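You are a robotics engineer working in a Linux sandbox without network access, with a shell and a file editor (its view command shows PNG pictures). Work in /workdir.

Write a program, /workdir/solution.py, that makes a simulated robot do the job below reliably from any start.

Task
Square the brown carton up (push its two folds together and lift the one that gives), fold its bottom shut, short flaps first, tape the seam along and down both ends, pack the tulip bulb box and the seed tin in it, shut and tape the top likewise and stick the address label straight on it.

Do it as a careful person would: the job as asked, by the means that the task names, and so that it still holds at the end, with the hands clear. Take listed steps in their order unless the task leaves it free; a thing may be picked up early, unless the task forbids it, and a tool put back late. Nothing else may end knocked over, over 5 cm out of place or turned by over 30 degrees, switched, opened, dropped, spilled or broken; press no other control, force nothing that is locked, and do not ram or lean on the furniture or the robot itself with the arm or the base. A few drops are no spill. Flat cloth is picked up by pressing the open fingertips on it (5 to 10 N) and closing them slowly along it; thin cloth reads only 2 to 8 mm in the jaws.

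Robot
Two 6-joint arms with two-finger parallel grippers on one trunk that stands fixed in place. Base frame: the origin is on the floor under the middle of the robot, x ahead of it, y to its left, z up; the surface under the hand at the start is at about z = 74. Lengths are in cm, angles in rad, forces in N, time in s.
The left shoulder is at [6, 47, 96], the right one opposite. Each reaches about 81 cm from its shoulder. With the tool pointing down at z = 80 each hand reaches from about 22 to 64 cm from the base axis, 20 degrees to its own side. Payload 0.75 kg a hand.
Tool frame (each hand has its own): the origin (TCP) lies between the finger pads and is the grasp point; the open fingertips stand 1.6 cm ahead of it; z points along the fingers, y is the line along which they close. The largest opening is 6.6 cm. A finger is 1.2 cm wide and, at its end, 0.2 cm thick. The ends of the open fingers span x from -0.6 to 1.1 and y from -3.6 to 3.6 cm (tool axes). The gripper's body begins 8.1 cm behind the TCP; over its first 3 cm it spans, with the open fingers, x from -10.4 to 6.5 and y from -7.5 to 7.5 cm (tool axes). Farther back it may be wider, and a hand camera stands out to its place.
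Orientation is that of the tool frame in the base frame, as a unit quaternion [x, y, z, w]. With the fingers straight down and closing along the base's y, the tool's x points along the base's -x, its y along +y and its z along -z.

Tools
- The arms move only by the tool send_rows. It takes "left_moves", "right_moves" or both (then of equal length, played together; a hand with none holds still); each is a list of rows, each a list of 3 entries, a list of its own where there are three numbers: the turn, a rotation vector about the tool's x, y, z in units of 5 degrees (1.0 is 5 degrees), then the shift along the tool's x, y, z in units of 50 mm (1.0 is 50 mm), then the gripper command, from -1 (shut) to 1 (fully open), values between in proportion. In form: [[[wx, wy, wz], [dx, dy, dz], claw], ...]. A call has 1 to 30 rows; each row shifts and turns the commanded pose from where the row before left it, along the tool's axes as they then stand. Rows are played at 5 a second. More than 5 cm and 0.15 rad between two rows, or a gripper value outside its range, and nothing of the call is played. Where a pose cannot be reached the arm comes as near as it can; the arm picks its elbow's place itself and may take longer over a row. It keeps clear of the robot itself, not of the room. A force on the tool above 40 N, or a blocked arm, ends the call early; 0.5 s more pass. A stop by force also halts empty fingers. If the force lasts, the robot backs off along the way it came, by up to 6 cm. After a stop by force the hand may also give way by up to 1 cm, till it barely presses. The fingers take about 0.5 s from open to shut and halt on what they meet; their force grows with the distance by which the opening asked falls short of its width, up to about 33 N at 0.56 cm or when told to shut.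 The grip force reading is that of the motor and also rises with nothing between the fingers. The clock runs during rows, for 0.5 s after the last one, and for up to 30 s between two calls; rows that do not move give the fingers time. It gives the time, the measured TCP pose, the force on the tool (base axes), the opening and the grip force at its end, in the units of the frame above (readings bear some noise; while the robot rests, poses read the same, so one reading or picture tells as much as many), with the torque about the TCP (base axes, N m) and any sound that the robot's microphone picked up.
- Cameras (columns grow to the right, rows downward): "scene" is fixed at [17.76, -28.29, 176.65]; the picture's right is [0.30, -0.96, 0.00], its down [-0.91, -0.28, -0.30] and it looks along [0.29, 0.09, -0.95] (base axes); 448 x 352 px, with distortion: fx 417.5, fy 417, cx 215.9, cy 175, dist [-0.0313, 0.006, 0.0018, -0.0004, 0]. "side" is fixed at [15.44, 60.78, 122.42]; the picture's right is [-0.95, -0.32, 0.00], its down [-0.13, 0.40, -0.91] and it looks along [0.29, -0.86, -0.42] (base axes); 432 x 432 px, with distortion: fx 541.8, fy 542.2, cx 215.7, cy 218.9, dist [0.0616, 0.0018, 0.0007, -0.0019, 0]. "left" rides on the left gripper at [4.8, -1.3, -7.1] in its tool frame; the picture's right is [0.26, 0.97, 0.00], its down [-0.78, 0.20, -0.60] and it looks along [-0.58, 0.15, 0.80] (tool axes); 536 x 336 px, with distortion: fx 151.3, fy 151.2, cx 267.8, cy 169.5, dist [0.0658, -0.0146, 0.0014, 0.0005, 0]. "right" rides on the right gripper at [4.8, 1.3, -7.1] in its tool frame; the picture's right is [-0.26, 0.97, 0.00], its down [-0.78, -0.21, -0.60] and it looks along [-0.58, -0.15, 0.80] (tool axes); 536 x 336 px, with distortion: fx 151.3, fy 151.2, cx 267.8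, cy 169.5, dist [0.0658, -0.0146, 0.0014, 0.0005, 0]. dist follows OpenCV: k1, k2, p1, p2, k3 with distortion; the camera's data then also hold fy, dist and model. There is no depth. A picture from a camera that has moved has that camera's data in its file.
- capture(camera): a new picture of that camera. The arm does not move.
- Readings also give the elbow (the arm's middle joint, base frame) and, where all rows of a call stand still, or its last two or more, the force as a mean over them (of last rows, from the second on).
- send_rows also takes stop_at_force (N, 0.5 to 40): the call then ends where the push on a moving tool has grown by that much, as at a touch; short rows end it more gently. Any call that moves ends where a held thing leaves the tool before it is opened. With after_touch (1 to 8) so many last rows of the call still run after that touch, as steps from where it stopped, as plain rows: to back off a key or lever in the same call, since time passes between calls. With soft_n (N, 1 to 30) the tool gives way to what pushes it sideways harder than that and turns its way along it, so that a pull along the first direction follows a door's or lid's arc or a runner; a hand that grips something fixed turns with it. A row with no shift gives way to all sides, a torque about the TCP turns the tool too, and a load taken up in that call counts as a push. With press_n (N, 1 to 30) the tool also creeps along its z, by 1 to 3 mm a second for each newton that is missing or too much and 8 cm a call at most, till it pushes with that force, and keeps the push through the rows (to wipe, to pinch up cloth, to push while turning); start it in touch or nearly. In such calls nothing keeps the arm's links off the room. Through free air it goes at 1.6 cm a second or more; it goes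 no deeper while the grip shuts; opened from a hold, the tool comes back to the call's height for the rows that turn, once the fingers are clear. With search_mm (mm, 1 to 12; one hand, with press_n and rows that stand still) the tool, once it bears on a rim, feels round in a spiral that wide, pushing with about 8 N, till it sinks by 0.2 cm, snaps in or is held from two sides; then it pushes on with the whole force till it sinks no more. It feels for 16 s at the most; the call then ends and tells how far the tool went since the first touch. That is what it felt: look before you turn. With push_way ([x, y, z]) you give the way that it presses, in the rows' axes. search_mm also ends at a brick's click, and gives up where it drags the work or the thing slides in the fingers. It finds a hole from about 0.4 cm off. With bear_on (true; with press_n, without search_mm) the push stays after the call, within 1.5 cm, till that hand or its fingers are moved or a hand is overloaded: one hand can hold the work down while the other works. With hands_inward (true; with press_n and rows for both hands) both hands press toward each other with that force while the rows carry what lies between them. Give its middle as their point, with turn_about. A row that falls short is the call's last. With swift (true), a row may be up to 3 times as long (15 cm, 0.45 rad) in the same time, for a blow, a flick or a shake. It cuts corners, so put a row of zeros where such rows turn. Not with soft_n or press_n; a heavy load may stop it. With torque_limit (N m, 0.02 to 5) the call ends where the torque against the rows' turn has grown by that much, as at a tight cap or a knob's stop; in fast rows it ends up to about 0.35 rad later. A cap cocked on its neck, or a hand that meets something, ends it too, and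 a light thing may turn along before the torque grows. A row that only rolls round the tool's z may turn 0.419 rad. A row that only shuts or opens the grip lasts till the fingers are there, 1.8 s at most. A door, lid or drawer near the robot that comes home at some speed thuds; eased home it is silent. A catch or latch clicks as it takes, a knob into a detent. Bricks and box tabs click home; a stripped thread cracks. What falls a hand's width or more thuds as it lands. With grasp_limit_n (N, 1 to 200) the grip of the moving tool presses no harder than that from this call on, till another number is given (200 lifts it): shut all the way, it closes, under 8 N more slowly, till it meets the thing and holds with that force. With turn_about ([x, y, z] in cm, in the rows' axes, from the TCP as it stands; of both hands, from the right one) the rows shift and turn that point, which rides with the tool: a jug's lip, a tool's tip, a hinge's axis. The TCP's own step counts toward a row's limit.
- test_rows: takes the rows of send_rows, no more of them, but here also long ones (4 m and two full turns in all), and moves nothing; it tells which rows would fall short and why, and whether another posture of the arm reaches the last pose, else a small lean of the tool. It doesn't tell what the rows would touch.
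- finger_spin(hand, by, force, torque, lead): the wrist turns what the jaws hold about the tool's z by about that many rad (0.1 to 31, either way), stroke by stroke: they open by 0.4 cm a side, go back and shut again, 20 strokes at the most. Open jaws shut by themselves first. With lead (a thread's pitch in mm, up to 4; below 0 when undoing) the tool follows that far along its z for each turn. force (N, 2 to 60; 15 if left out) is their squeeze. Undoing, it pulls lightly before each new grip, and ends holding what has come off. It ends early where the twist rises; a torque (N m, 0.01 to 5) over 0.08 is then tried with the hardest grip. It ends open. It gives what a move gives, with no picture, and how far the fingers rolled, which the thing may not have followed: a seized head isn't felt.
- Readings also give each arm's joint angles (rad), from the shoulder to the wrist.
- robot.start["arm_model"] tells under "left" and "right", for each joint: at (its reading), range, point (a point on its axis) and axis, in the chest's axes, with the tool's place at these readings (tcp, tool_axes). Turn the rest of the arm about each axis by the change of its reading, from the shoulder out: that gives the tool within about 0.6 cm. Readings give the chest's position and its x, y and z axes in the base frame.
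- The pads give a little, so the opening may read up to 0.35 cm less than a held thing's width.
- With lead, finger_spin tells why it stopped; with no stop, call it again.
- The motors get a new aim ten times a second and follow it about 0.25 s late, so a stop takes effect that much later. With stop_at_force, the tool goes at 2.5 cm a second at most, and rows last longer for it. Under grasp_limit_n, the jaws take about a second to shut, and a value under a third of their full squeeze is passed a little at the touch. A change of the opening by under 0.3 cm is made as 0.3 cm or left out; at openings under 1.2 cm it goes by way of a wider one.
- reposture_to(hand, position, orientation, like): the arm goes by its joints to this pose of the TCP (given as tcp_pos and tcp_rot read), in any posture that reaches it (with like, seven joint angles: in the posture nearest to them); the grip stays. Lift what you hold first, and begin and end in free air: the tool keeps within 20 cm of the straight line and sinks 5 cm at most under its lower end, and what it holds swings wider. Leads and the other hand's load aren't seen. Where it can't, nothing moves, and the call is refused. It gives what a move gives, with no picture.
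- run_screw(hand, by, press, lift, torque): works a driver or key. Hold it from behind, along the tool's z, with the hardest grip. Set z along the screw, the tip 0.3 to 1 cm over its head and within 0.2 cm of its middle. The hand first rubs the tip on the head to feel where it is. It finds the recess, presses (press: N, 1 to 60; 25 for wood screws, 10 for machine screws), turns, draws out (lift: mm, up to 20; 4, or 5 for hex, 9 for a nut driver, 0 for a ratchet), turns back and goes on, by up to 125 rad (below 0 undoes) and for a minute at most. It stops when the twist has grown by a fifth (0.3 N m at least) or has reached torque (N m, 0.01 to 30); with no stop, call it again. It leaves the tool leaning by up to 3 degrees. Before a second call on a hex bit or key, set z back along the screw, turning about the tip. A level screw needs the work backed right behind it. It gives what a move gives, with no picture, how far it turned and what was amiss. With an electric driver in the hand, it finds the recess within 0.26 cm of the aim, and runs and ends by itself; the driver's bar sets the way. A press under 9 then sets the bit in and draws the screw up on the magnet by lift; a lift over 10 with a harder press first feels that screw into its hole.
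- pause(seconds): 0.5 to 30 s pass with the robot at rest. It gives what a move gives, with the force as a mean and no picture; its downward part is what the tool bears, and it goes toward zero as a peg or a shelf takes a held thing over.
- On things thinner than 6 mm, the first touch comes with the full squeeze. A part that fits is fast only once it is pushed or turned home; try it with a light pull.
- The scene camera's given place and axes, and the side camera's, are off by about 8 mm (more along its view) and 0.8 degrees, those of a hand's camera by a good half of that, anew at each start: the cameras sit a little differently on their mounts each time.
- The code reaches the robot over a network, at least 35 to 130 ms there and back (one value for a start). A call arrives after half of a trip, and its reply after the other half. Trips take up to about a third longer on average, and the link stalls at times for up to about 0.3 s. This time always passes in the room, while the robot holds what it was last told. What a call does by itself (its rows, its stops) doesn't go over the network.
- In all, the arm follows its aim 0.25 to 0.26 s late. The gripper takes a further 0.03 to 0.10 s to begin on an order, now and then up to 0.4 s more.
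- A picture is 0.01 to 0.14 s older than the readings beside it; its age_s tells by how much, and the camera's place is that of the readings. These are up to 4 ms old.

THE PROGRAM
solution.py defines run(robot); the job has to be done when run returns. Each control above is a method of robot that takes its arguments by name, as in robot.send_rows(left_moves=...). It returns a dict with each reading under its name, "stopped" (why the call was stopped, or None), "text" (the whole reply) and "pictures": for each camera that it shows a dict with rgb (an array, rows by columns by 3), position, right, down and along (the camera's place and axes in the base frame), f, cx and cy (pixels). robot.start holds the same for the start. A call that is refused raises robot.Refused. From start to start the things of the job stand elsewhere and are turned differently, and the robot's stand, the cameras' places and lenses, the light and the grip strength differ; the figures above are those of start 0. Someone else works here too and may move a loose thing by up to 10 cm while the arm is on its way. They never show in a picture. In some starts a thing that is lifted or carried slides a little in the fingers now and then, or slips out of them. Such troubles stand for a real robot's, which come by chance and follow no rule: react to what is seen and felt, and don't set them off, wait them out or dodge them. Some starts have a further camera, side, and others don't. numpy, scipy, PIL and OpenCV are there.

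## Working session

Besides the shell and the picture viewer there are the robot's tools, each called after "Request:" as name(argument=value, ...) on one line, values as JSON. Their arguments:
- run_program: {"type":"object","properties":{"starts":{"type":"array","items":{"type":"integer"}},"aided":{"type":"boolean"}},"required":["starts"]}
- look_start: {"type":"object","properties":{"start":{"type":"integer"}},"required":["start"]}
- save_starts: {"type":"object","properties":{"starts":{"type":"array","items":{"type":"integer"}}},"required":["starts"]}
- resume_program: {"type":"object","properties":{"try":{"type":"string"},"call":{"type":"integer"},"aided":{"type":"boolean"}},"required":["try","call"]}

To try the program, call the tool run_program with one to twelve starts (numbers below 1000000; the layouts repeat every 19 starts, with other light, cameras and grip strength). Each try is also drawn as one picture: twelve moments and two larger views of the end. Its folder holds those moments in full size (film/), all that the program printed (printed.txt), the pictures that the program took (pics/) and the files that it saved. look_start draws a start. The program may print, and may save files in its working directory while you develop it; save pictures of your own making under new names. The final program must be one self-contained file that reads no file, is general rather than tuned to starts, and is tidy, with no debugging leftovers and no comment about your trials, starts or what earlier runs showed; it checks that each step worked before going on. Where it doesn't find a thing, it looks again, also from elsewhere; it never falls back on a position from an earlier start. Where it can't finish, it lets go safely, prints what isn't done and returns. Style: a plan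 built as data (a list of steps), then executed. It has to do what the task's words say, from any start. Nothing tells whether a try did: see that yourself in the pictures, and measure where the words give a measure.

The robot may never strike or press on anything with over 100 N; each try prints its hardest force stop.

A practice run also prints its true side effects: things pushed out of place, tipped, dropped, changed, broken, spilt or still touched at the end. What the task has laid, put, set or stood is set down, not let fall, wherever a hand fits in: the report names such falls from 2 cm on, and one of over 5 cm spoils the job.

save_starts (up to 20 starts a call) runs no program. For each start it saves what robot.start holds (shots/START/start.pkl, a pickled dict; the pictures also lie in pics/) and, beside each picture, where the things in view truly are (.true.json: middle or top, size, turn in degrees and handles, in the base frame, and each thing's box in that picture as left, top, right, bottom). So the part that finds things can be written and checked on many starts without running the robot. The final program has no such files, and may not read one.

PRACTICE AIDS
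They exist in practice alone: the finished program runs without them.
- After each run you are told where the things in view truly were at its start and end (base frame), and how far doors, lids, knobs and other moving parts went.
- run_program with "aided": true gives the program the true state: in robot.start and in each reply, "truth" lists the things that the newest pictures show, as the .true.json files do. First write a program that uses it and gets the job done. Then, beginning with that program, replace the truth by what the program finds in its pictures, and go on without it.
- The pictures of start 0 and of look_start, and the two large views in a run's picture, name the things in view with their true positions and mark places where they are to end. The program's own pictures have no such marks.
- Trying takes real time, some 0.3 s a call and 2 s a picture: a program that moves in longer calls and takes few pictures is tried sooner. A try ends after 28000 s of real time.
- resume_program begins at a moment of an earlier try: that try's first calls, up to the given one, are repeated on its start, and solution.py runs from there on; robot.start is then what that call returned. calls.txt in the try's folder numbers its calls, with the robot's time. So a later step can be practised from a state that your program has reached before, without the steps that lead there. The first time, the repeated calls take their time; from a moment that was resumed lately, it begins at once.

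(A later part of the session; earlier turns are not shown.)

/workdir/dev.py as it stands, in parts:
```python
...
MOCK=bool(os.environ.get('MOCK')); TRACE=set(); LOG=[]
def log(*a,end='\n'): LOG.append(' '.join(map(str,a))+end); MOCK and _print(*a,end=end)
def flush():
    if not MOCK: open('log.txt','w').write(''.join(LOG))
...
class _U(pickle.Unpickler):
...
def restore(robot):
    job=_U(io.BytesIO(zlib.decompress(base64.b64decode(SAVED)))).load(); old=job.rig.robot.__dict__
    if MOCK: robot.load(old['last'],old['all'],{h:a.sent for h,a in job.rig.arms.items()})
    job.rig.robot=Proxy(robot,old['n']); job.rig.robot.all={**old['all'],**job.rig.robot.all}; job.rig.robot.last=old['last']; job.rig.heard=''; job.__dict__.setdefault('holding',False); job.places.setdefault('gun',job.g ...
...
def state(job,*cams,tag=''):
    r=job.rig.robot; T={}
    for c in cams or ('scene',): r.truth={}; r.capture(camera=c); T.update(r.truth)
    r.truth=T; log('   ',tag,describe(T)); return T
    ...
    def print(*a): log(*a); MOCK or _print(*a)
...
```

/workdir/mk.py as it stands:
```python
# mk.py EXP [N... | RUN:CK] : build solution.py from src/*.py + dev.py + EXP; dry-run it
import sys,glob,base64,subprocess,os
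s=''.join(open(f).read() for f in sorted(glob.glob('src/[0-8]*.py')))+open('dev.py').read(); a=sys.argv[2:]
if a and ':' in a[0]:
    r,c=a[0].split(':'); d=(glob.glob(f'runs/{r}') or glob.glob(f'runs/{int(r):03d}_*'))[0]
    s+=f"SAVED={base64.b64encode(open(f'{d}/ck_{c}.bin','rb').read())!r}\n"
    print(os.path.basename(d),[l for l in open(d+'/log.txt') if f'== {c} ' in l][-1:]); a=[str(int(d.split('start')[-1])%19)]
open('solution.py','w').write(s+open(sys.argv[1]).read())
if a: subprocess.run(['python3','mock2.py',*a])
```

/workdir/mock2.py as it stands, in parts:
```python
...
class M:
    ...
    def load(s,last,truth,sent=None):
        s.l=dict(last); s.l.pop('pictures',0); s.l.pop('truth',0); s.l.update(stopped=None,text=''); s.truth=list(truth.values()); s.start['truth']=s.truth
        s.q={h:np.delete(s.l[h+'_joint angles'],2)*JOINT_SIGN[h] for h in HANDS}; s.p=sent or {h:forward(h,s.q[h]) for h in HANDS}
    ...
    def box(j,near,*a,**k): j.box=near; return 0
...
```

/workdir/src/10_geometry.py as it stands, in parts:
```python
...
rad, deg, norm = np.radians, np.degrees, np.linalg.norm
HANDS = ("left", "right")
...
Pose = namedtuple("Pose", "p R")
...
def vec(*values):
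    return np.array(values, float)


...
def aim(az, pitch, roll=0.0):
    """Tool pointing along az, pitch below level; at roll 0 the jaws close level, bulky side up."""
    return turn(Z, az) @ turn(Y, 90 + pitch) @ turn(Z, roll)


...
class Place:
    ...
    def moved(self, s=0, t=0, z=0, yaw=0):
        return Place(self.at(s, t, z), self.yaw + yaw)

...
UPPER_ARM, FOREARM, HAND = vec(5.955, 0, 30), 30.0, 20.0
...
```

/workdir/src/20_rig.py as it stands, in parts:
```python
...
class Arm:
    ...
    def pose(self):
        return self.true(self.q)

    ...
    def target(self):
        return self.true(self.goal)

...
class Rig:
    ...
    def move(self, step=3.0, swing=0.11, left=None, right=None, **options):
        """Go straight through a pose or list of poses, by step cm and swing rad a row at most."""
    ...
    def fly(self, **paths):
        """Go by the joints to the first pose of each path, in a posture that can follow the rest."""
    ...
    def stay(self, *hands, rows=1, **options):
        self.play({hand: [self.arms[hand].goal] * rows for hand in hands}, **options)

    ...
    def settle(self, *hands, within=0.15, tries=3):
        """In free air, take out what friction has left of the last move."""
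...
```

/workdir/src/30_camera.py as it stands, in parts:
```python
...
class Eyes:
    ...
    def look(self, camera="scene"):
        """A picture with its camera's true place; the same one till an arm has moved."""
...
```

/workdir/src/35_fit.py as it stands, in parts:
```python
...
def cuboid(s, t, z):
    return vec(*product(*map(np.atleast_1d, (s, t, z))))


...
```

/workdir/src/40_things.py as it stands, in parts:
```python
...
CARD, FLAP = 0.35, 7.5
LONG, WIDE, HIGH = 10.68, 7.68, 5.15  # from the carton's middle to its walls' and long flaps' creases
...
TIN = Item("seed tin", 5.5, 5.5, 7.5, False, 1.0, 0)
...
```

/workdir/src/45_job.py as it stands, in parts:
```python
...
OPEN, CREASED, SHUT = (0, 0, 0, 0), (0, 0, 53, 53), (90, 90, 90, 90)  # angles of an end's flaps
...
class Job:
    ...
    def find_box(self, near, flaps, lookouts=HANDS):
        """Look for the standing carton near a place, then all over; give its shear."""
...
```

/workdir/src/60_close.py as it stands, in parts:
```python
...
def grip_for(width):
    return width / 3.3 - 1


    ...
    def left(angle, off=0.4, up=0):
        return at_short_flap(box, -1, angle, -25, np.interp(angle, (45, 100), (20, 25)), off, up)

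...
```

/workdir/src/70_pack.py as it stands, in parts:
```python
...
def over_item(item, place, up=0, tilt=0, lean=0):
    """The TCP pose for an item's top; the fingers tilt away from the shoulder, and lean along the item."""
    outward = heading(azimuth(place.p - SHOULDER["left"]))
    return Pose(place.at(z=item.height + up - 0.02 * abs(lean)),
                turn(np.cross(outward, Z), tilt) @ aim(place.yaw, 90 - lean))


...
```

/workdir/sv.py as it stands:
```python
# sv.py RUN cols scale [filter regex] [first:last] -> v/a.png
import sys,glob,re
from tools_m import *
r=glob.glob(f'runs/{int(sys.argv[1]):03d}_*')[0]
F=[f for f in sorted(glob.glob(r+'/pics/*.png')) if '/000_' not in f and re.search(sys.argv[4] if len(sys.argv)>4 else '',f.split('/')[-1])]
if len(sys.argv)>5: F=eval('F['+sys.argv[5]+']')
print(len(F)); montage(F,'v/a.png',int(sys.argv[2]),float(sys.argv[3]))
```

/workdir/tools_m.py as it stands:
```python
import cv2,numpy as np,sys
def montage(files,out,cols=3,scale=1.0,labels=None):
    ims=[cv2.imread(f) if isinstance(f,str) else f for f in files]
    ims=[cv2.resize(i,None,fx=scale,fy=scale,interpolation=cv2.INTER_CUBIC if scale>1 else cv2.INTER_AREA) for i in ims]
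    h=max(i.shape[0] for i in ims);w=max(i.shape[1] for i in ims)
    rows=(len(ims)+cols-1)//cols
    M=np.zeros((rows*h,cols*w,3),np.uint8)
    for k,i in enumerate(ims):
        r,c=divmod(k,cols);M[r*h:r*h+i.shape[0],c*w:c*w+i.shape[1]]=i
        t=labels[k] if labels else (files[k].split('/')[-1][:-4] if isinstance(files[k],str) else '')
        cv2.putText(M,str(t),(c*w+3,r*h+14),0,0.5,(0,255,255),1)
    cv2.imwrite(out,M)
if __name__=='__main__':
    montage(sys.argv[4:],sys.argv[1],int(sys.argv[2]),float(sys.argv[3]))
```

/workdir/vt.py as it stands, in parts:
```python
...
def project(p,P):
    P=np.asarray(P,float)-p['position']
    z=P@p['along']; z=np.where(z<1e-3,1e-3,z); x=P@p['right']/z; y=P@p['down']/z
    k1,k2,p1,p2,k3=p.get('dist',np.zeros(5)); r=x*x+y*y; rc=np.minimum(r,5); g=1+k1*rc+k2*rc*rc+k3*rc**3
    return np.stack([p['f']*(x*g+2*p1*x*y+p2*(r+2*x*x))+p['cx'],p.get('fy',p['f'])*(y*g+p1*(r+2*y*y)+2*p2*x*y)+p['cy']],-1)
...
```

```bash
cd /workdir && ls runs/092_start0/pics | grep png | tr '\n' ' ' | tail -c 600; ls runs/092_start0/film; tail -8 runs/092_start0/calls.txt; python3 - <<'E'
from PIL import Image
im=Image.open('runs/092_start0/film.png'); print(im.size)
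im.crop((0,600,1280,1000)).save('v/a.png')
E
cat src/80_plan.py
```

```text
e.png 304_left.png 308_scene.png 310_scene.png 312_scene.png 314_scene.png 316_scene.png 318_scene.png 320_scene.png 322_scene.png 331_scene.png 333_scene.png 335_scene.png 337_scene.png 339_scene.png 341_scene.png 343_scene.png 345_scene.png 347_scene.png 349_scene.png 351_scene.png 353_scene.png 355_scene.png 362_right.png 364_right.png 370_scene.png 382_scene.png 386_scene.png 394_scene.png 402_left.png 405_left.png 414_left.png 420_scene.png 428_left.png 431_left.png 436_left.png 443_scene.png 455_scene.png 479_scene.png 492_scene.png 505_scene.png 521_scene.png 529_scene.png 530_left.png 00_420s.png
01_447s.png
02_451s.png
03_456s.png
04_473s.png
05_486s.png
06_489s.png
07_519s.png
08_594s.png
09_661s.png
10_720s.png
11_787s.png
484 773.5 s capture
485 780.6 s send_rows
486 781.9 s send_rows
487 782.9 s send_rows
488 783.8 s send_rows
489 784.9 s send_rows
490 786.2 s send_rows
491 787.0 s send_rows
(1280, 1000)


# ---------------------------------------------------------------- finding room for each stage

HAND_BODY = np.vstack([cuboid((-2, 2), np.linspace(-7.5, 7.5, 5), (-11.1, -8.1)),
                       cuboid((-10.4, -6), (-2.5, 0, 2.5), (-13, -10.5, -8.1)),
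                       cuboid(6.5, (-2, 2), (-10, -7.1)), cuboid((-2, 3), (-3, 3), (-22, -18, -14))])


def hand_points(poses, width=6.6):
    fingers = [cuboid(both_ways(0.6 + 0.22 * back), both_ways(width / 2 + 0.2 + 0.2 * back), FINGERTIP - back)
               for back in (0, 3, 6)]
    return np.vstack([np.vstack([HAND_BODY, *fingers]) @ pose.R.T + pose.p for pose in poses])


def sheet(s, t, z):
    """Points all over a level rectangle with these ends."""
    return cuboid(*[np.linspace(*ends, int((ends[1] - ends[0]) / 3.5) + 2) for ends in (s, t)], z)


def shortfall(*margins):
    return sum(min(margin, 0) ** 2 for margin in margins)


class Need:
    """What a stage needs, in the carton's frame: free room, table underfoot, and hands in reach."""

    def __init__(self, room, feet=None, width=6.6, **poses):
        self.room = np.vstack([room, *[hand_points(path, width) for path in poses.values()]])
        self.feet = feet
        self.poses = poses

    def strain(self, job, place):
        points = place.world(self.room) + Z
        points = points[points[:, 2] < TABLE + 16]
        gaps = vec(*[block.distance(points).min(initial=9) for block in job.fixtures()])
        margins = [*2 * (gaps - 1.5), *5 * (gaps - 0.9)]
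        for hand, path in self.poses.items():
            path = [place.pose(pose) for pose in path]
            reach = [norm(pose.p - HAND * pose.R[:, 2] - SHOULDER[hand]) for pose in path]
            bend = min((abs(q[4]) for pose in path for q in postures(hand, pose)), default=1)
            margins += [58.5 - max(reach), (min(reach) - 20) / 2, 15 * (bend - 0.27)]
        if self.feet is not None:
            margins.append(job.inland(place.world(self.feet)).min() / 2)
        return shortfall(*margins)


@cache
def lying_needs():
    """For sliding the flat carton, for cracking it, for raising its walls, and for leaning them over."""
    across = both_ways(HIGH + FLAP - 1)
    feet, body = cuboid((0, 2 * LONG), both_ways(HIGH + 4), 0), sheet((1, FLAT - 1), across, 0.5)
    leaning = np.vstack([sheet((-z, 2 * LONG), both_ways(HIGH + FLAP + 0.5), z) for z in (0, 4, 7.5, 11)])
    stops = [behind_left_fold(ORIGIN, s, 0, angle) for s, angle in product((-3, 0), (0, 100))]
    return (Need(body),
            Need(body, feet, 0, left=[at_left_fold(ORIGIN, s, 0, pitch) for s, pitch in ((1, 66), (-1, 66), (-2, 58))],
                 right=[at_right_fold(ORIGIN, 1, z) for z in (0, 10)]),
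            Need(body, left=stops, right=[shifted(astride_fold(ORIGIN, 15, 0), 2.2 * X)]),
            Need(leaning, feet, left=stops, right=[astride_fold(ORIGIN, 135)]))


@cache
def pinch_needs(angle):
    """For each direction from which the right hand can pinch the near flap, the most level first."""
    top = top_wall(ORIGIN, angle)
    return {way: Need(top.p, right=to_near_flap(top, *way)[1:]) for way in product((13, 18, 23), (0, -15, -30))}


def standing_need(level):
    low, turned = TABLE - level, 0 if level == ON_FLAPS else 180
    slack = 2 if level == ON_FLAPS else 0.7
    body = sheet(both_ways(LONG + slack), both_ways(WIDE + slack), (low + 2, low + 7))
    roller = sheet((-18, 16), (-6, 3), -6.5)
    ends = [at_ends(ORIGIN.moved(z=-HIGH - 1.3 * cos(turned)), way * turned, 3) for way in (1.0, -1.0)]
    left = [at_short_flap(ORIGIN, -1, 100, -25, 25), at_far_flap(ORIGIN, 90), across_seam(ORIGIN), beside_seam(ORIGIN)]
    return Need(np.vstack([body, roller]), cuboid(both_ways(LONG + 2 * slack - 4), both_ways(WIDE + 2 * slack - 4), 0),
                left=left + [end["left"] for end in ends], right=[end["right"] for end in ends] + [ORIGIN.tool(0, WIDE, 5 - turned / 12, 90, 87, -90)])


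def standing_place(job, level, distance):
    """A free place at about that distance from the left shoulder, with the seam pointing to it."""
    need, rated = standing_need(level), []
    for az, farther, yaw in product(range(-72, -51), (-3, -2, -1, 0, 1), range(-12, 13, 4)):
        place = Place((*(SHOULDER["left"] + (distance + farther) * heading(az))[:2], level), az + yaw)
        rated.append((need.strain(job, place) + ((az + 61) / 10) ** 2 + (farther / 2) ** 2 + (yaw / 10) ** 2, place))
    return min(rated, key=lambda r: r[0])[1]


def best_shift(job, flat, leaning, pinches):
    """The strain and the shift of the best place, right of flat, to lean the walls over and pinch the flap."""
    return min((leaning.strain(job, flat.moved(shift)) + shift / 15
                + min(need.strain(job, flat.moved(shift)) + (pitch - 13) / 10 for (pitch, _), need in pinches.items()), shift)
               for shift in (0, 4, 8, 12))


def lying_strain(job, flat):
    """How ill suited a place is for squaring the carton."""
    _, cracking, raising, leaning = lying_needs()
    return (cracking.strain(job, flat) + raising.strain(job, flat) + shortfall((18 - abs(flat.yaw + 88)) / 4)
            + best_shift(job, flat, leaning, pinch_needs(85))[0])


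def lying_place(job):
    """Where to square the carton: where it lies, unless there is too little room or reach there."""
    sliding, cracking, raising, _ = lying_needs()
    start = job.flat

    def effort(place):
        return norm(place.at(FLAT / 2) - start.at(FLAT / 2)) / 10 + abs(place.yaw - start.yaw) / 8 + (place is not start)

    places = [start] + [Place((x, y, TABLE), start.yaw + yaw) for x, y, yaw in
                        product(range(26, 51, 2), range(-18, 7, 2), range(-24, 25, 6))]
    places.sort(key=lambda place: effort(place) + cracking.strain(job, place) + raising.strain(job, place)
                + shortfall((18 - abs(place.yaw + 88)) / 4))
    return min(places[:60], key=lambda place: effort(place) + lying_strain(job, place)
               + sum(sliding.strain(job, start.toward(place, share)) for share in (0.3, 0.6)))


def box_block(box):
    return Block(box, both_ways(LONG + CARD / 2), both_ways(WIDE + CARD / 2), (TABLE - box.p[2], CARD))


def label_grips(job):
    """For each azimuth and pitch of the left fingers at the label: the room that they need, and their drawback."""
    grips = {}
    for az, pitch in product((-20, -30, -10, -40), (12, 20)):
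        way = to_label(job.label, az, pitch)
        room = hand_points(way[1:5], 3.3)
        grips[az, pitch] = room, (abs(az + 20) / 20 + (pitch - 12) / 8 + shortfall(
            STAND.distance(room).min() - 0.5, 20 * (job.rig.left.posture(way)[0] - 0.1)))
    return grips


def label_strain(box, room, drawback):
    return drawback + shortfall(box_block(box).distance(room).min() - 1.5)


def labelling_place(job):
    """Where the shut carton leaves the left hand room at the feeder."""
    ends = at_ends(ORIGIN.moved(z=1.3 - HIGH), 180, 3)
    need = Need(sheet(both_ways(LONG), both_ways(WIDE), -5), cuboid(both_ways(LONG - 3), both_ways(WIDE - 3), 0),
                left=[ends["left"], at_label(ORIGIN.moved(t=3.4), -20, pitch=26)], right=[ends["right"]])
    grips = label_grips(job).values()

    def cost(place):
        way = norm(place.p - job.box.p)
        return min(label_strain(place, *grip) for grip in grips) + (way > 0) * (1 + way / 10 + need.strain(job, place))

    return min((Place(job.box.p + (x, y, 0), job.box.yaw) for x, y in product(range(-6, 9, 2), range(0, -25, -2))), key=cost)


def working_room(job):
    """Points that the carton and the hands will sweep in the stages still to come before packing."""
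    points = [job.places[stage].world(standing_need(level).room)
              for stage, level in (("on flaps", ON_FLAPS), ("upright", ON_BOTTOM))]
    sliding, cracking, raising, leaning = lying_needs()
    flat = job.places["flat"]
    shift = best_shift(job, flat, leaning, pinch_needs(85))[1]
    points += [job.flat.toward(flat, share).world(sliding.room) for share in (0, 0.5)]
    points += [flat.world(cracking.room), flat.world(raising.room), flat.moved(shift).world(leaning.room)]
    points = np.vstack(points)
    return points[points[:, 2] < TABLE + 11]


def item_strain(job, item, place, room, margin=0):
    """How badly an item at place is in the way, or out of easy reach."""
    reach = norm((place.p - SHOULDER["left"])[:2])
    return shortfall(item_block(item, place).distance(room).min() - 2 - margin, 57 - margin - reach, (reach - 24) / 2)


def footprint(item, place):
    return place.world(sheet(both_ways(item.length / 2), both_ways(item.width / 2), 1))


def crowding(points, blocks):
    return shortfall(*[2 * (block.distance(points, level=True).min() - 3) for block in blocks])


def waiting_places(job, item, room, blocks):
    """The best free places on the table for an item, each with its cost."""
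    start, rated = job.items[item], []
    for x, y, yaw in product(range(20, 60, 2), range(0, 44, 2), range(-90, 90, 30) if item.oblong else [0]):
        place = Place((x, y, TABLE), start.yaw * item.oblong + yaw)
        points = footprint(item, place)
        footing = job.inland(points).min() - 2
        if footing > -1:
            rated.append((item_strain(job, item, place, room, 1) + item_strain(job, item, place, room, 4) / 20
                          + norm(place.p - start.p) / 20 + abs(yaw) / 120 + shortfall(2 * footing) + crowding(points, blocks), place))
    return sorted(rated, key=lambda r: r[0])[:60]


def waiting_place(job, item, room):
    """Where an item can wait, leaving a place for the other one if that has to move as well."""
    other = TIN if item == TULIPS else TULIPS
    ours = waiting_places(job, item, room, [*job.fixtures(), item_block(other, job.items[other])])
    moves = item_strain(job, other, job.items[other], room) > 0.1
    theirs = [(cost, footprint(other, place)) for cost, place in waiting_places(job, other, room, job.fixtures())] if moves else []
    return min(ours, key=lambda r: r[0] + min(
        (cost + crowding(points, [item_block(item, r[1])]) for cost, points in theirs), default=0))[1]
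```

View /workdir/v/a.png

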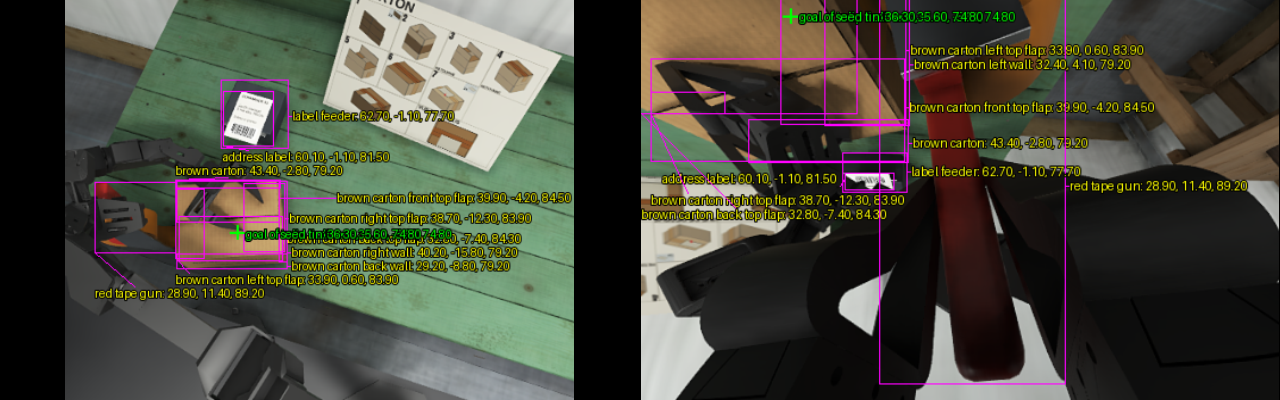

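```bash
cd /workdir && python3 sv.py 92 2 1 '4(14|36)_left'; grep -n "r.sent\|def \|class " mock2.py | head -40
```

```text
2
5:def blk(x,y,z): return np.stack(np.meshgrid(*[np.linspace(a,b,int((b-a)/1.5)+2) for a,b in (x,y,z)]),-1).reshape(-1,3)
7:def cloud(h,q,w):
11:def where(): return [f.name+':'+str(f.lineno) for f in traceback.extract_stack() if f.filename=='solution.py' and f.lineno>L0 and f.lineno<L1][-1:]
13:class M:
14:    class Refused(Exception): pass
16:    def __init__(s,a):
20:    def load(s,last,truth,sent=None):
23:    def warn(s,what,d):
25:    def send_rows(s,**k):
53:    def floor(s,h):
55:    def reposture_to(s,hand,position,orientation,like):
57:    def capture(s,camera): return {'pictures':s.start['pictures'],'truth':s.truth}
58:    def pause(s,seconds): return dict(s.l)
60:def ideal(m):
62:    def lying(j):
66:    def item(j,it): t=T[it.name]; return j.items.setdefault(it,Place((*t['centre'][:2],TABLE),t['yaw']))
67:    def label(j): l=T['address label']; j.label=Place(l['centre'],l['yaw']+90)
69:    def gun(j): g=G[str(A)]; j.gun=Place((*g[:2],GUN_LEVEL),g[2])
71:    def box(j,near,*a,**k): j.box=near; return 0
```

View /workdir/v/a.png

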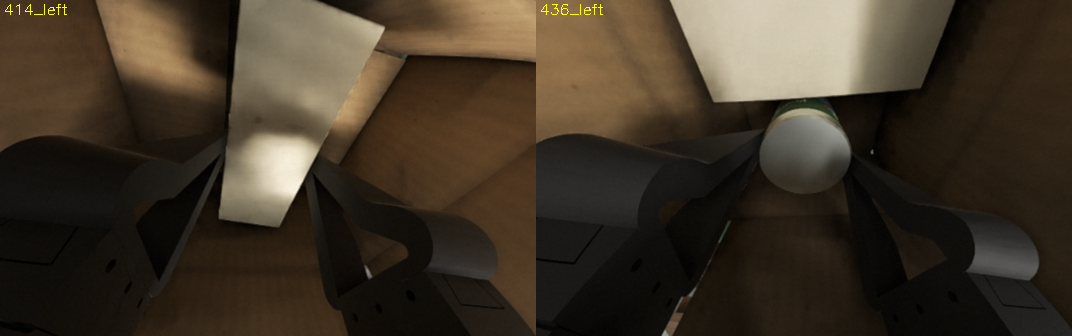

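```bash
cd /workdir && cat > e2.py <<'E'
TRACE=set()
def run(robot):
    job=restore(robot); rig=job.rig; job.find_box(job.box,OPEN); box=job.box; floor=-2*HIGH+1.5*CARD
    rig.left.grip=grip_for(5.4)
    def at(s,t,yaw,up,tilt=0): return over_item(TIN,box.moved(s,t,floor,yaw),up,tilt)
    try:
        rig.fly(left=[at(-5.9,0,160,19,12),at(-5.9,0,160,0),at(-5.9,0,175,0)])
        for s,t,yaw in ((-5.9,0,175),(-5.9,-0.5,175),(-5.9,0.5,175),(-5.9,-1,175),(-5.9,-0.7,160)):
            try:
                rig.move(left=at(s,t,yaw,3.5)); rig.settle('left')
                rig.move(left=at(s,t,yaw,-0.3),step=0.5,hold=1)
                a=rig.left; log(s,t,yaw,(box.R.T@(a.pose.p-a.target.p)).round(2),a.force,deg(a.q).round())
                state(job)
                rig.move(left=at(s,t,yaw,3.5))
            except Trouble as e: log(s,t,yaw,e)
        rig.move(left=at(-5.9,0,160,19,12))
        out=[]
        for yaw in (0,90):
            P=Pose(vec(32,5,104),aim(yaw,90)); rig.fly(left=P,right=Pose(vec(33,-17,108),aim(90,-20,180))); rig.stay(*HANDS,rows=3)
            if not MOCK:
                pic=job.eyes.look('right'); L=rig.left.pose
                G=cuboid(np.arange(-12,13,2) if yaw==0 else 0,np.arange(-12,13,2) if yaw else 0,np.arange(-16,3,2))
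                out.append((pic.rgb,G,pic.project(G@L.R.T+L.p)))
        pickle.dump(out,open('h.pkl','wb'))
    except Exception: log(traceback.format_exc())
    flush()
E
grep -n "def \|self.rgb" src/30_camera.py | head -40; python3 mk.py e2.py 092_start0:15 | tail -20
```

```text
22:    def __init__(self, data):
23:        self.rgb = np.asarray(data["rgb"])
24:        self.log = np.log(self.rgb.astype(np.float32) + 12)
31:    def tints(self):
38:    def shades(self):
42:        def shade(*terms):
53:    def nudge(self, by):
56:    def pixel(self, points):
65:    def ray(self, pixels):
70:    def ground(self, pixels, z):
75:    def sample(self, image, points):
81:def floor_grid(z=TABLE, cell=CELL):
86:def morph(mask, operation, radius):
92:def largest(mask):
97:def blur(image, sigma):
101:def is_green(log):
105:def is_brown(log):
110:def table_map(scene):
120:def drift(points, camera):
127:def mismatch(scene, picture, flat, points, usable, scale):
137:    def small(image):
144:    def features(source):
162:def register(scene, picture, points, usable):
181:    def __init__(self, rig):
189:    def capture(self, camera):
192:    def joints(self, hand, picture):
197:    def camera(self, arm, q):
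202:    def look(self, camera="scene"):
216:    def survey(self, hand):
229:    def calibrate(self, views):
237:        def errors(x):
0 calls 27 rows 165 0s {}
092_start0 ['== 15 call 375 t 605\n']
```

```bash
cd /workdir && sed -i 's/pic.project(/pic.pixel(/' e2.py && python3 mk.py e2.py 092_start0:15 | tail -3; sed -n 1,108p src/30_camera.py; sed -n 176,215p src/30_camera.py
```

```text
0 calls 27 rows 165 0s {}
092_start0 ['== 15 call 375 t 605\n']


# ---------------------------------------------------------------- pictures and calibration

CELL = 0.25  # cell size of top views
SURVEY = {  # joint angles that show each hand camera the table in many ways
    "left": [(-1.0, 0.35, 1.6, 0.6, 0.7, -1.85), (-0.78, 0.35, 1.4, -0.1, 1.2, -0.85),
             (-1.0, 0.7, 1.05, -0.8, 0.6, -0.7), (-0.9, 0.25, 1.6, -0.05, 1.0, 0.2),
             (-0.45, 0.05, 1.95, -0.85, 1.05, 0.9), (-1.1, 0.45, 1.25, 0.05, 1.3, 1.4),
             (-0.76, 0.3, 1.5, -0.1, 1.15, 2.1), (-0.8, 0.4, 1.35, -0.75, 0.7, 2.6)],
    "right": [(0.15, -0.24, 2.17, 0.0, 1.17, -1.9), (0.8, -0.05, 1.95, -0.1, 1.05, -1.2),
              (0.5, 0.05, 2.05, 0.85, 0.9, -0.1), (0.65, -0.05, 2.1, -0.45, 0.9, 0.5),
              (-0.05, -0.2, 2.3, 1.25, 1.4, 0.85), (-0.3, -0.2, 2.25, 1.05, 1.0, 1.4),
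              (0.9, 0.5, 1.1, -0.2, 1.4, 1.65), (0.7, 0.1, 1.6, 0.0, 1.35, 2.3)]}


class Picture:
    """A picture with its camera's place."""

    covered = True  # whether the grey arms may hide something in it

    def __init__(self, data):
        self.rgb = np.asarray(data["rgb"])
        self.log = np.log(self.rgb.astype(np.float32) + 12)
        self.p = vec(*data["position"])
        self.R = frame(vec(*data["along"]), vec(*data["right"]))
        self.K = np.array([[data["f"], 0, data["cx"]], [0, data.get("fy", data["f"]), data["cy"]], [0, 0, 1]])
        self.dist = vec(*data.get("dist", [0] * 5))

    @cached_property
    def tints(self):
        """Red over green, green over blue and brightness, with the table as the measure of the light."""
        green = is_green(self.log)
        log = self.log - (np.median(self.log[green], 0) if green.mean() > 0.01 else vec(4.55, 4.82, 4.57))
        return log[..., 0] - log[..., 1] - 0.27, log[..., 1] - log[..., 2] + 0.25, log.mean(-1)

    @cached_property
    def shades(self):
        """For each kind of surface, how much each pixel looks like it, from -1 to 1."""
        warm, yellow, light = self.tints

        def shade(*terms):
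            return np.clip(np.min(terms, 0), -1, 1).astype(np.float32)

        colourless = shade((warm + 0.13) / 0.1, (0.16 - warm) / 0.08, (0.21 - yellow) / 0.1)
        pale = shade(colourless, (light - 0.05) / 0.25)
        return {"card": shade((warm + 0.02) / 0.15, (yellow - 0.18) / 0.12),
                "lit card": shade((warm + 0.02) / 0.15, (light - 0.05) / 0.3),
                "red": shade((warm - 0.35) / 0.2, (0.36 - yellow) / 0.2),
                "grey": shade((warm + 0.16) / 0.06, (0.12 - warm) / 0.06, (0.13 - yellow) / 0.06, (0.05 - light) / 0.15),
                "metal": shade(colourless, (light + 0.12) / 0.2), "pale": pale, "paper": pale}

    def nudge(self, by):
        self.p, self.R = self.p + by[:3], rot(by[3:]) @ self.R

    def pixel(self, points):
        local = (np.asarray(points) - self.p) @ self.R
        x, y = np.moveaxis(local[..., :2] / np.maximum(local[..., 2:], 1e-3), -1, 0)
        k1, k2, p1, p2, k3 = self.dist
        r = np.minimum(x * x + y * y, 4.5)
        gain = 1 + r * (k1 + r * (k2 + r * k3))
        bent = [x * gain + 2 * p1 * x * y + p2 * (r + 2 * x * x), y * gain + p1 * (r + 2 * y * y) + 2 * p2 * x * y]
        return np.stack(bent, -1) * np.diag(self.K)[:2] + self.K[:2, 2]

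    def ray(self, pixels):
        pixels = np.asarray(pixels, float)
        flat = cv2.undistortPoints(pixels.reshape(-1, 1, 2), self.K, self.dist).reshape(pixels.shape)
        return np.concatenate([flat, np.ones_like(flat[..., :1])], -1) @ self.R.T

    def ground(self, pixels, z):
        """Where the rays through these pixels meet height z."""
        ray = self.ray(pixels)
        return self.p + ray * (z - self.p[2]) / ray[..., 2:]

    def sample(self, image, points):
        """The image's values at a two-dimensional array of points."""
        where = np.clip(self.pixel(points), -9, 2000).astype(np.float32)
        return cv2.remap(image, where[..., 0], where[..., 1], cv2.INTER_LINEAR)


def floor_grid(z=TABLE, cell=CELL):
    x, y = np.meshgrid(np.arange(85, 10, -cell), np.arange(50, -85, -cell), indexing="ij")
    return np.stack([x, y, np.full_like(x, z)], -1)


def morph(mask, operation, radius):
    size = 2 * int(radius) + 1
    disk = cv2.getStructuringElement(cv2.MORPH_ELLIPSE, (size, size))
    return cv2.morphologyEx(mask.astype(np.uint8), operation, disk) > 0


def largest(mask):
    labels, count = ndimage.label(mask)
    return labels == 1 + np.argmax(np.bincount(labels.ravel())[1:]) if count else mask


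def blur(image, sigma):
    return cv2.GaussianBlur(image.astype(np.float32), (0, 0), sigma)


def is_green(log):
    return (log[..., 1] - log[..., 0] > 0.13) & (log[..., 1] - log[..., 2] > 0.05)


def is_brown(log):
    warmth = log[..., 0] - log[..., 1]
    return (warmth > 0.08) & (warmth < 0.45) & (log[..., 1] - log[..., 2] > 0.2)



class Eyes:
    """Takes pictures and knows where the cameras truly are."""

    def __init__(self, rig):
        self.rig = rig
        self.scene_error = np.zeros(6)
        self.mounts, self.latest = {}, {}
        for hand, arm in rig.arms.items():
            picture, tool = Picture(rig.robot.start["pictures"][hand]), forward(hand, arm.q)
            self.mounts[hand] = Pose(tool.R.T @ (picture.p - tool.p), tool.R.T @ picture.R)

    def capture(self, camera):
        return Picture(self.rig.robot.capture(camera=camera)["pictures"][camera])

    def joints(self, hand, picture):
        """The joint readings that go with a hand picture."""
        R = picture.R @ self.mounts[hand].R.T
        return inverse(hand, Pose(picture.p - R @ self.mounts[hand].p, R), self.rig.arms[hand].q)

    def camera(self, arm, q):
        tool, mount = arm.true(q), self.mounts[arm.hand]
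        R = tool.R @ mount.R
        return Pose(tool.p + tool.R @ mount.p + R @ arm.mount[:3], R @ rot(arm.mount[3:]))

    def look(self, camera="scene"):
        """A picture with its camera's true place; the same one till an arm has moved."""
        moves, picture = self.latest.get(camera, (None, None))
        if moves == self.rig.moves:
            return picture
        picture = self.capture(camera)
        self.latest[camera] = self.rig.moves, picture
        if camera == "scene":
            picture.nudge(self.scene_error)
            picture.covered = not all(arm.parked for arm in self.rig.arms.values())
        else:
            picture.p, picture.R = self.camera(self.rig.arms[camera], self.joints(camera, picture))
        return picture
```

Request:
resume_program(try="092_start0", call=375, aided=true)

```text
start 0: the program ran to its end; ended at 659 s after 46 calls; force stops 0; side effects: none; picture: runs/093_start0/film.png
truly, at the start (base frame, cm): brown carton middle [43.0, -22.6, 74.2], turned -95.0 degrees; tulip bulb box middle [40.0, 0.0, 77.5], turned 1.0 degrees; brown carton inside top [38.6, -22.2, 81.8], turned -95.0 degrees; seed tin middle [44.1, 11.4, 77.7], turned -57.0 degrees; address label middle [60.1, -1.1, 81.5], turned -90.0 degrees; brown carton back wall middle [41.8, -37.5, 75.1], turned to 178.0 degrees (shut 90.0, open 0.0); brown carton back bottom flap middle [32.9, -36.8, 75.1], turned to 0.0 degrees (shut 90.0, open 0.0); brown carton back top flap middle [50.7, -38.2, 75.1], turned to 0.0 degrees (shut 90.0, open 0.0); brown carton left bottom flap middle [34.8, -18.9, 74.8], turned to 0.0 degrees (shut 90.0, open 0.0); label feeder middle [62.7, -1.1, 77.7], turned -90.0 degrees; brown carton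 front bottom flap middle [34.2, -21.8, 74.2], turned to 0.0 degrees (shut 90.0, open 0.0); brown carton left wall middle [43.3, -19.6, 74.8], turned to 2.0 degrees (shut 90.0, open 0.0); brown carton front top flap middle [51.9, -23.3, 74.2], turned to 0.0 degrees (shut 90.0, open 0.0); brown carton left top flap middle [51.7, -20.3, 74.8], turned to 0.0 degrees (shut 90.0, open 0.0); red tape gun middle [49.5, -60.9, 76.9], turned -7.0 degrees
truly, at the end (base frame, cm): brown carton middle [43.9, -3.1, 79.2], turned -69.0 degrees; tulip bulb box middle [37.1, -6.3, 78.0], turned -159.0 degrees; brown carton inside top [36.7, -5.8, 74.8], turned -69.0 degrees; seed tin middle [52.8, 16.6, 77.7], turned -56.0 degrees; address label middle [60.1, -1.1, 81.5], turned -90.0 degrees; brown carton left top flap middle [33.0, 3.9, 87.7], turned to -0.0 degrees (shut 90.0, open 0.0); brown carton back top flap middle [29.8, -9.0, 88.1], turned to 1.4 degrees (shut 90.0, open 0.0); brown carton front top flap middle [44.0, -3.1, 88.1], turned to -1.1 degrees (shut 90.0, open 0.0); brown carton right top flap middle [40.5, -16.0, 87.7], turned to 0.3 degrees (shut 90.0, open 0.0); brown carton left wall middle [33.0, 3.9, 79.2], turned to 88.0 degrees (shut 90.0, open 0.0); brown carton back wall middle [29.7, -9.0, 79.2], turned to 92.0 degrees (shut 90.0, open 0.0); brown carton left bottom flap middle [34.5, 0.4, 74.6], turned to 89.9 degrees (shut 90.0, open 0.0); brown carton right wall middle [40.5, -16.0, 79.2], turned to 88.0 degrees (shut 90.0, open 0.0); brown carton front bottom flap middle [40.3, -4.5, 74.2], turned to 90.2 degrees (shut 90.0, open 0.0); brown carton back bottom flap middle [33.3, -7.6, 74.2], turned to 90.2 degrees (shut 90.0, open 0.0); brown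 carton right bottom flap middle [39.1, -12.5, 74.6], turned to 89.9 degrees (shut 90.0, open 0.0)
truly, parts that move: brown carton back wall turns from 90 (shut) to 0 (open) degrees: 178 at the start, 91.9 to 178 on the way, 92 at the end; brown carton back bottom flap turns from 90 (shut) to 0 (open) degrees: 0 at the start, 0 to 90.3 on the way, 90.2 at the end; brown carton back top flap turns from 90 (shut) to 0 (open) degrees: 0 at the start, -1.4 to 2 on the way, 1.4 at the end; brown carton left bottom flap turns from 90 (shut) to 0 (open) degrees: 0 at the start, 0 to 90 on the way, 89.9 at the end; brown carton front bottom flap turns from 90 (shut) to 0 (open) degrees: 0 at the start, 0 to 90.4 on the way, 90.2 at the end; brown carton left wall turns from 90 (shut) to 0 (open) degrees: 2 at the start, 2 to 88.1 on the way, 88 at the end; brown carton front top flap turns from 90 (shut) to 0 (open) degrees: 0 at the start, -3.2 to 3.3 on the way, -1.1 at the end; brown carton left top flap turns from 90 (shut) to 0 (open) degrees: 0 at the start, 0 to 0 on the way, -0 at the end
```

```bash
cd /workdir; cat runs/093*/log.txt | sed 's/  */ /g' | cut -c1-200 | head -24; python3 - <<'E'
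import pickle,numpy as np
from PIL import Image,ImageDraw
O=pickle.load(open('runs/093_start0/h.pkl','rb')); k=4
M=Image.new('RGB',(1500,760))
for i,(rgb,G,px) in enumerate(O):
    if isinstance(px,tuple): px=px[0]
    im=Image.fromarray((255*(rgb/255.)**0.55).astype('uint8')).resize((536*k,336*k),Image.LANCZOS); d=ImageDraw.Draw(im)
    for g,p in zip(G,(px+0.5)*k):
        d.ellipse([p[0]-2,p[1]-2,p[0]+2,p[1]+2],fill='red' if g[2]==-8 or g[0]+g[1]==0 else 'lime')
        if g[2]==2: d.text((p[0]+3,p[1]),f'{g[0]+g[1]:.0f}',fill='yellow')
        if g[0]+g[1]==12: d.text((p[0]+3,p[1]),f'{g[2]:.0f}',fill='cyan')
    c=px.mean(0)*k; M.paste(im.crop((c[0]-375,c[1]-380,c[0]+375,c[1]+380)),(750*i,0))
M.save('v/a.png')
E
```

```text
 see standing carton (37.1,-5.8,-68) [-1.3 2.6 0.7 -0.4 1.7 0. 0. ] m=0.44 #376 | wall [ 0. 7.3 -5.2] 0.6
-5.9 0 175 [0.59 1.18 2.51] [-1.9 5.7 22.8] [ -58. 48. 57. 0. 72. -166.]
 backB=90 frontB=90 frontT=-3 leftB=90 leftW=88 rightB=90 c=[36.8 -6. 79.4] yaw=-70 ez=0.00 a=[0.02 0.01 1. ]
-5.9 -0.5 175 [ 0.45 -0.16 2.51] [-0.5 5.7 30.5] [ -59. 47. 58. -2. 73. -161.]
 backB=90 frontB=90 leftB=90 leftW=88 rightB=90 c=[36.8 -6. 79.2] yaw=-70 ez=0.00 a=[0. 0. 1.]
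-5.9 0.5 175 [0.53 1.09 2.4 ] [-1.3 4.5 20.3] [ -58. 48. 57. 1. 72. -165.]
 backB=90 frontB=90 frontT=-3 leftB=90 leftW=88 rightB=90 c=[36.9 -6. 79.5] yaw=-70 ez=-0.00 a=[0.03 0.01 1. ]
-5.9 -1 175 [ 0.58 -0.14 2.72] [-2.1 6.8 28.2] [ -60. 47. 58. -1. 72. -162.]
 backB=90 frontB=90 leftB=90 leftW=88 rightB=90 c=[36.8 -6. 79.2] yaw=-70 ez=0.00 a=[0. 0. 1.]
-5.9 -0.7 160 [0.69 0.21 2.6 ] [-1.2 4.8 27.8] [ -59. 47. 57. -1. 72. -146.]
 backB=90 frontB=90 leftB=90 leftW=88 rightB=90 c=[36.8 -6. 79.2] yaw=-70 ez=0.00 a=[0. 0. 1.]
```

View /workdir/v/a.png

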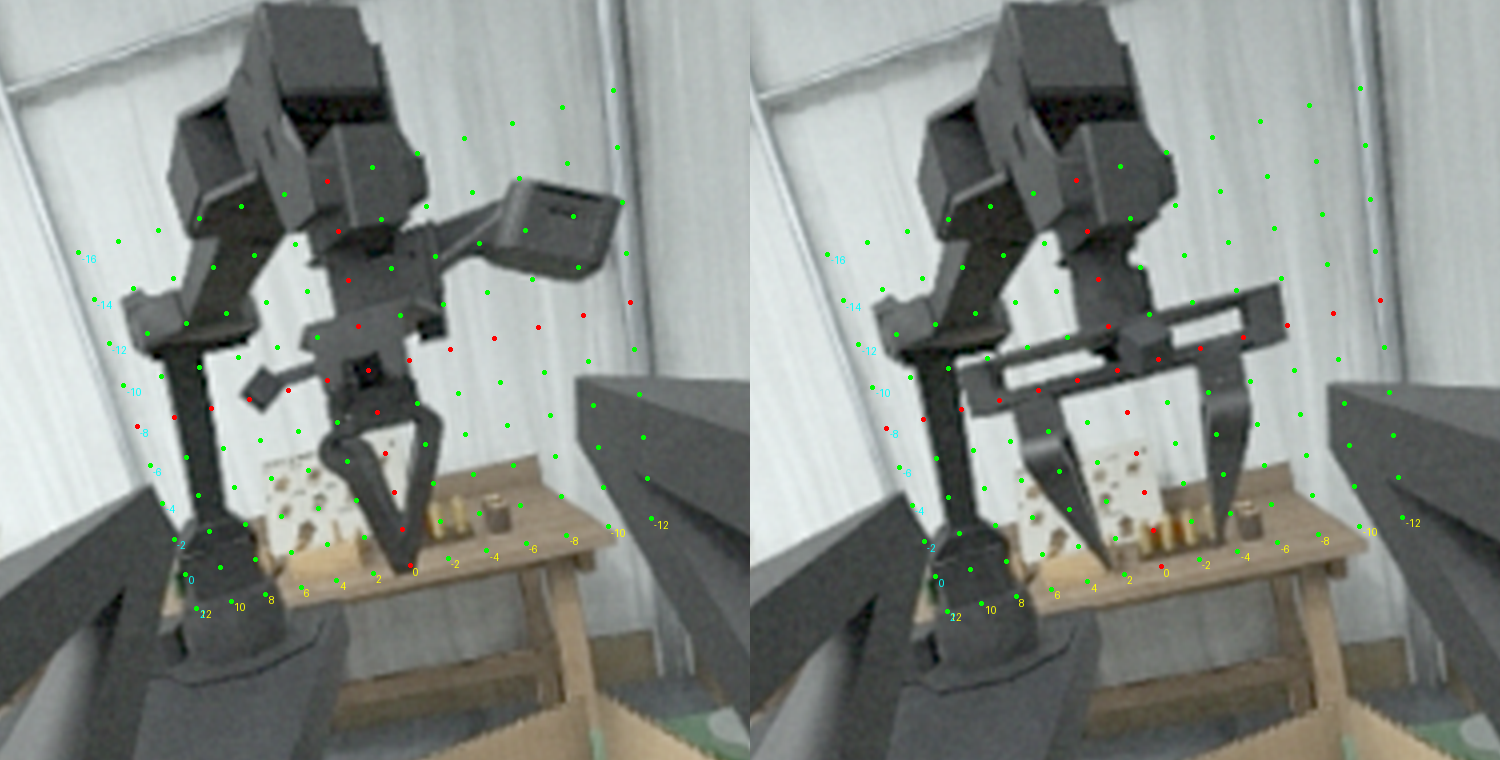

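```bash
cd /workdir
cat mock2.py ma.sh
```

```text
import sys,pickle,json,numpy as np,os,io,contextlib,traceback,glob,time
os.environ['MOCK']='1'
ns={'__name__':'sol'}; exec(compile(open('solution.py').read(),'solution.py','exec'),ns); globals().update({k:v for k,v in ns.items() if not k.startswith('__')})
from scipy.spatial import cKDTree
def blk(x,y,z): return np.stack(np.meshgrid(*[np.linspace(a,b,int((b-a)/1.5)+2) for a,b in (x,y,z)]),-1).reshape(-1,3)
BODY=np.vstack([blk((-2,2),(-7.5,7.5),(-11.1,-8.1)),blk((-10.4,-2),(-2.5,2.5),(-13,-8.1)),blk((2,6.5),(-2,2),(-10,-7.1)),blk((-2,3),(-3,3),(-22,-11))])
def cloud(h,q,w):
    P,J=chain(h,q); f=np.array([[x*(0.6+0.22*d),y*(w/2+k*(0.2+0.2*d)),1.6-d] for d in range(10) for x in (-1,0,1) for y in (-1,1) for k in (0,1)])
    arm=[p+d for p in np.linspace(J[2][0],J[4][0],12) for d in 2.5*np.vstack([np.eye(3),-np.eye(3)])]
    return np.vstack([np.vstack([BODY,f])@P.R.T+P.p,arm])
def where(): return [f.name+':'+str(f.lineno) for f in traceback.extract_stack() if f.filename=='solution.py' and f.lineno>L0 and f.lineno<L1][-1:]
src=open('solution.py').read().split('\n'); L0=[i for i,l in enumerate(src) if 'squaring the carton' in l][0]; L1=[i for i,l in enumerate(src) if 'development harness' in l][0]
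class M:
    class Refused(Exception): pass
    job=None; step=0
    def __init__(s,a):
        s.start=pickle.load(open(f'shots/{a}/start.pkl','rb')); T={}
        for f in sorted(glob.glob(f'shots/{a}/pics/*.true.json')): T.update({t['name']:t for t in json.load(open(f))['things']})
        s.load(s.start,T); s.n=0; s.near={}; s.m=9; s.rows=0; s.T=T
    def load(s,last,truth,sent=None):
        s.l=dict(last); s.l.pop('pictures',0); s.l.pop('truth',0); s.l.update(stopped=None,text=''); s.truth=list(truth.values()); s.start['truth']=s.truth
        s.q={h:np.delete(s.l[h+'_joint angles'],2)*JOINT_SIGN[h] for h in HANDS}; s.p=sent or {h:forward(h,s.q[h]) for h in HANDS}
    def warn(s,what,d):
        w=where(); k=f"{s.step}.{w[0].split(':')[0] if w else ''} {what}"; s.near[k]=round(min(float(d),s.near.get(k,9)),2 if 'room' in what else 1)
    def send_rows(s,**k):
        for i in range(max(len(k.get(h+'_moves',[])) for h in HANDS)):
          C={}
          for h in HANDS:
            for w,d,g in k.get(h+'_moves',[])[i:i+1]:
                assert norm(d)<=1.0001 and norm(w)*rad(5)<=0.1501 and abs(g)<=1,(w,d,g)
                p,R=s.p[h]; s.p[h]=Pose(p+R@np.array(d)*5,R@rot(np.array(w)*rad(5))); q=inverse(h,s.p[h],s.q[h]); s.rows+=1
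                if np.abs(q-s.q[h]).max()>0.45: s.warn(h[0]+' jump room',-np.abs(q-s.q[h]).max())
                s.q[h]=q
                if room(q)<0.02: s.warn(h[0]+' room',room(q))
                s.l[h+'_gripper_width']=max(3.3*(g+1),s.floor(h))
                j=s.job
                if j and j.label and j.gun and j.leaflet is not None:
                    C[h]=c=cloud(h,s.q[h],s.l[h+'_gripper_width']); c[:,2]+=max(0,74-c[:,2].min()); B={'stand':[STAND],'leaflet':j.leaflet}; w=(where() or [''])[0].split(':')[0]
                    if h=='right' and j.rig.right.lever.any(): g=np.vstack([drum(12.4,2.5,(-2.5,2.5),5.5),drum(23.45,-3.27,(-2.6,2.6),1.25)]); c=np.vstack([c,(g@j.held.R.T+j.held.p)@s.p[h].R.T+s.p[h].p])
                    if w!='take_label': B['feeder']=feeder_blocks(j.label)
                    else: B['feeder']=feeder_blocks(j.label)[:1]; B['box']=[Block(j.box,both_ways(LONG+0.2),both_ways(WIDE+0.2),(-11,0.3))]
                    if w not in('take_gun','return_gun') and j.held is None: B['gun']=gun_blocks(j.gun)
                    if w!='carry': B.update({it.name[:3]:[item_block(it,p)] for it,p in j.items.items() if p.p[2]==TABLE})
                    for n,bs in B.items():
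                        d=min([b.distance(c).min() for b in bs]+[9])
                        if d<(0.7 if w!='take_label' or n!='feeder' else -0.2): s.warn(h[0]+' '+n,d)
            s.l[h+'_joint angles']=list(np.insert(s.q[h]*JOINT_SIGN[h],2,0))
          if norm(s.p['left'].p-s.p['right'].p)<30:
            A,B=[C[h] if h in C else cloud(h,s.q[h],s.l[h+'_gripper_width']) for h in HANDS]; d=cKDTree(A).query(B,distance_upper_bound=3)[0].min()
            if d<1.0: s.warn('hands',d)
        for h in HANDS: s.l[h+'_joint angles']=list(np.insert(s.q[h]*JOINT_SIGN[h],2,0))
        s.n+=1; return dict(s.l)
    def floor(s,h):
        w=[f.name for f in traceback.extract_stack()]; return 5.3 if 'carry' in w else 2.2 if h=='right' and ('take_gun' in w or 'lay_tape' in w or 'return_gun' in w) else 0
    def reposture_to(s,hand,position,orientation,like):
        s.p[hand]=Pose(np.array(position),Rotation.from_quat(orientation).as_matrix()); s.q[hand]=np.delete(like,2)*JOINT_SIGN[hand]; return s.send_rows()
    def capture(s,camera): return {'pictures':s.start['pictures'],'truth':s.truth}
    def pause(s,seconds): return dict(s.l)
if not os.environ.get('FF'): ns['STIFFNESS']=STIFFNESS*1e3; ns['SAG']=0*SAG; ns['FRICTION']=0*FRICTION
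def ideal(m):
    T=m.T; J=ns['Job']
    def lying(j):
        if j.flat is None:
            n='brown carton left wall' if 'brown carton left wall' in T else 'brown carton back wall'; t=T[n]; yaw=azimuth(vec(*t['axis']))+90
            j.flat=Place(vec(*t['centre'][:2],TABLE)-(7.68 if 'left' in n else 26)*heading(yaw),wrap(yaw)); j.angle=2
    def item(j,it): t=T[it.name]; return j.items.setdefault(it,Place((*t['centre'][:2],TABLE),t['yaw']))
    def label(j): l=T['address label']; j.label=Place(l['centre'],l['yaw']+90)
    G=json.load(open('guns.json'))
    def gun(j): g=G[str(A)]; j.gun=Place((*g[:2],GUN_LEVEL),g[2])
    J.find_lying_carton=lying; J.find_item=item; J.find_label=label; J.find_gun=gun; J.confirm_item=lambda j,it:0; J.find_gun_in_hand=lambda j:0
    def box(j,near,*a,**k): j.box=near; return 0
    J.find_box=box; ns['PLAN'][0]=ns['PLAN'][0]._replace(action=lambda j:j.rig.park())
    if os.path.exists('mock_extra.py'): exec(open('mock_extra.py').read(),{**globals(),'J':J})
for A in sys.argv[1:]:
    m=M(A); ideal(m); o=io.StringIO(); t0=time.time()
    try:
        with contextlib.redirect_stdout(o): ns['run'](m)
        print(A,'calls',m.n,'rows',m.rows,f'{time.time()-t0:.0f}s',m.near,*[l for l in o.getvalue().split('\n') if l.startswith(('Trouble','GAVE'))or os.environ.get('P') and l.startswith(('   places','   az','   pinch'))],sep=' ')
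    except Exception as e:
        print(A,o.getvalue()[-300:]); print(''.join(traceback.format_exception(e)[2:])[-900:])
    if os.environ.get('V'): print(o.getvalue())
#!/bin/bash
export OMP_NUM_THREADS=1 OPENBLAS_NUM_THREADS=1
python3 mock2.py 0 1 2 3 4 5 6 7 8 9 > /tmp/m1.txt 2>&1 &
python3 mock2.py 10 11 12 13 14 15 16 17 18 > /tmp/m2.txt 2>&1; wait; cat /tmp/m1.txt /tmp/m2.txt | sed "s/'//g; s/leaflet \[.*\]))\]//; s/calls //; s/rows //"
```

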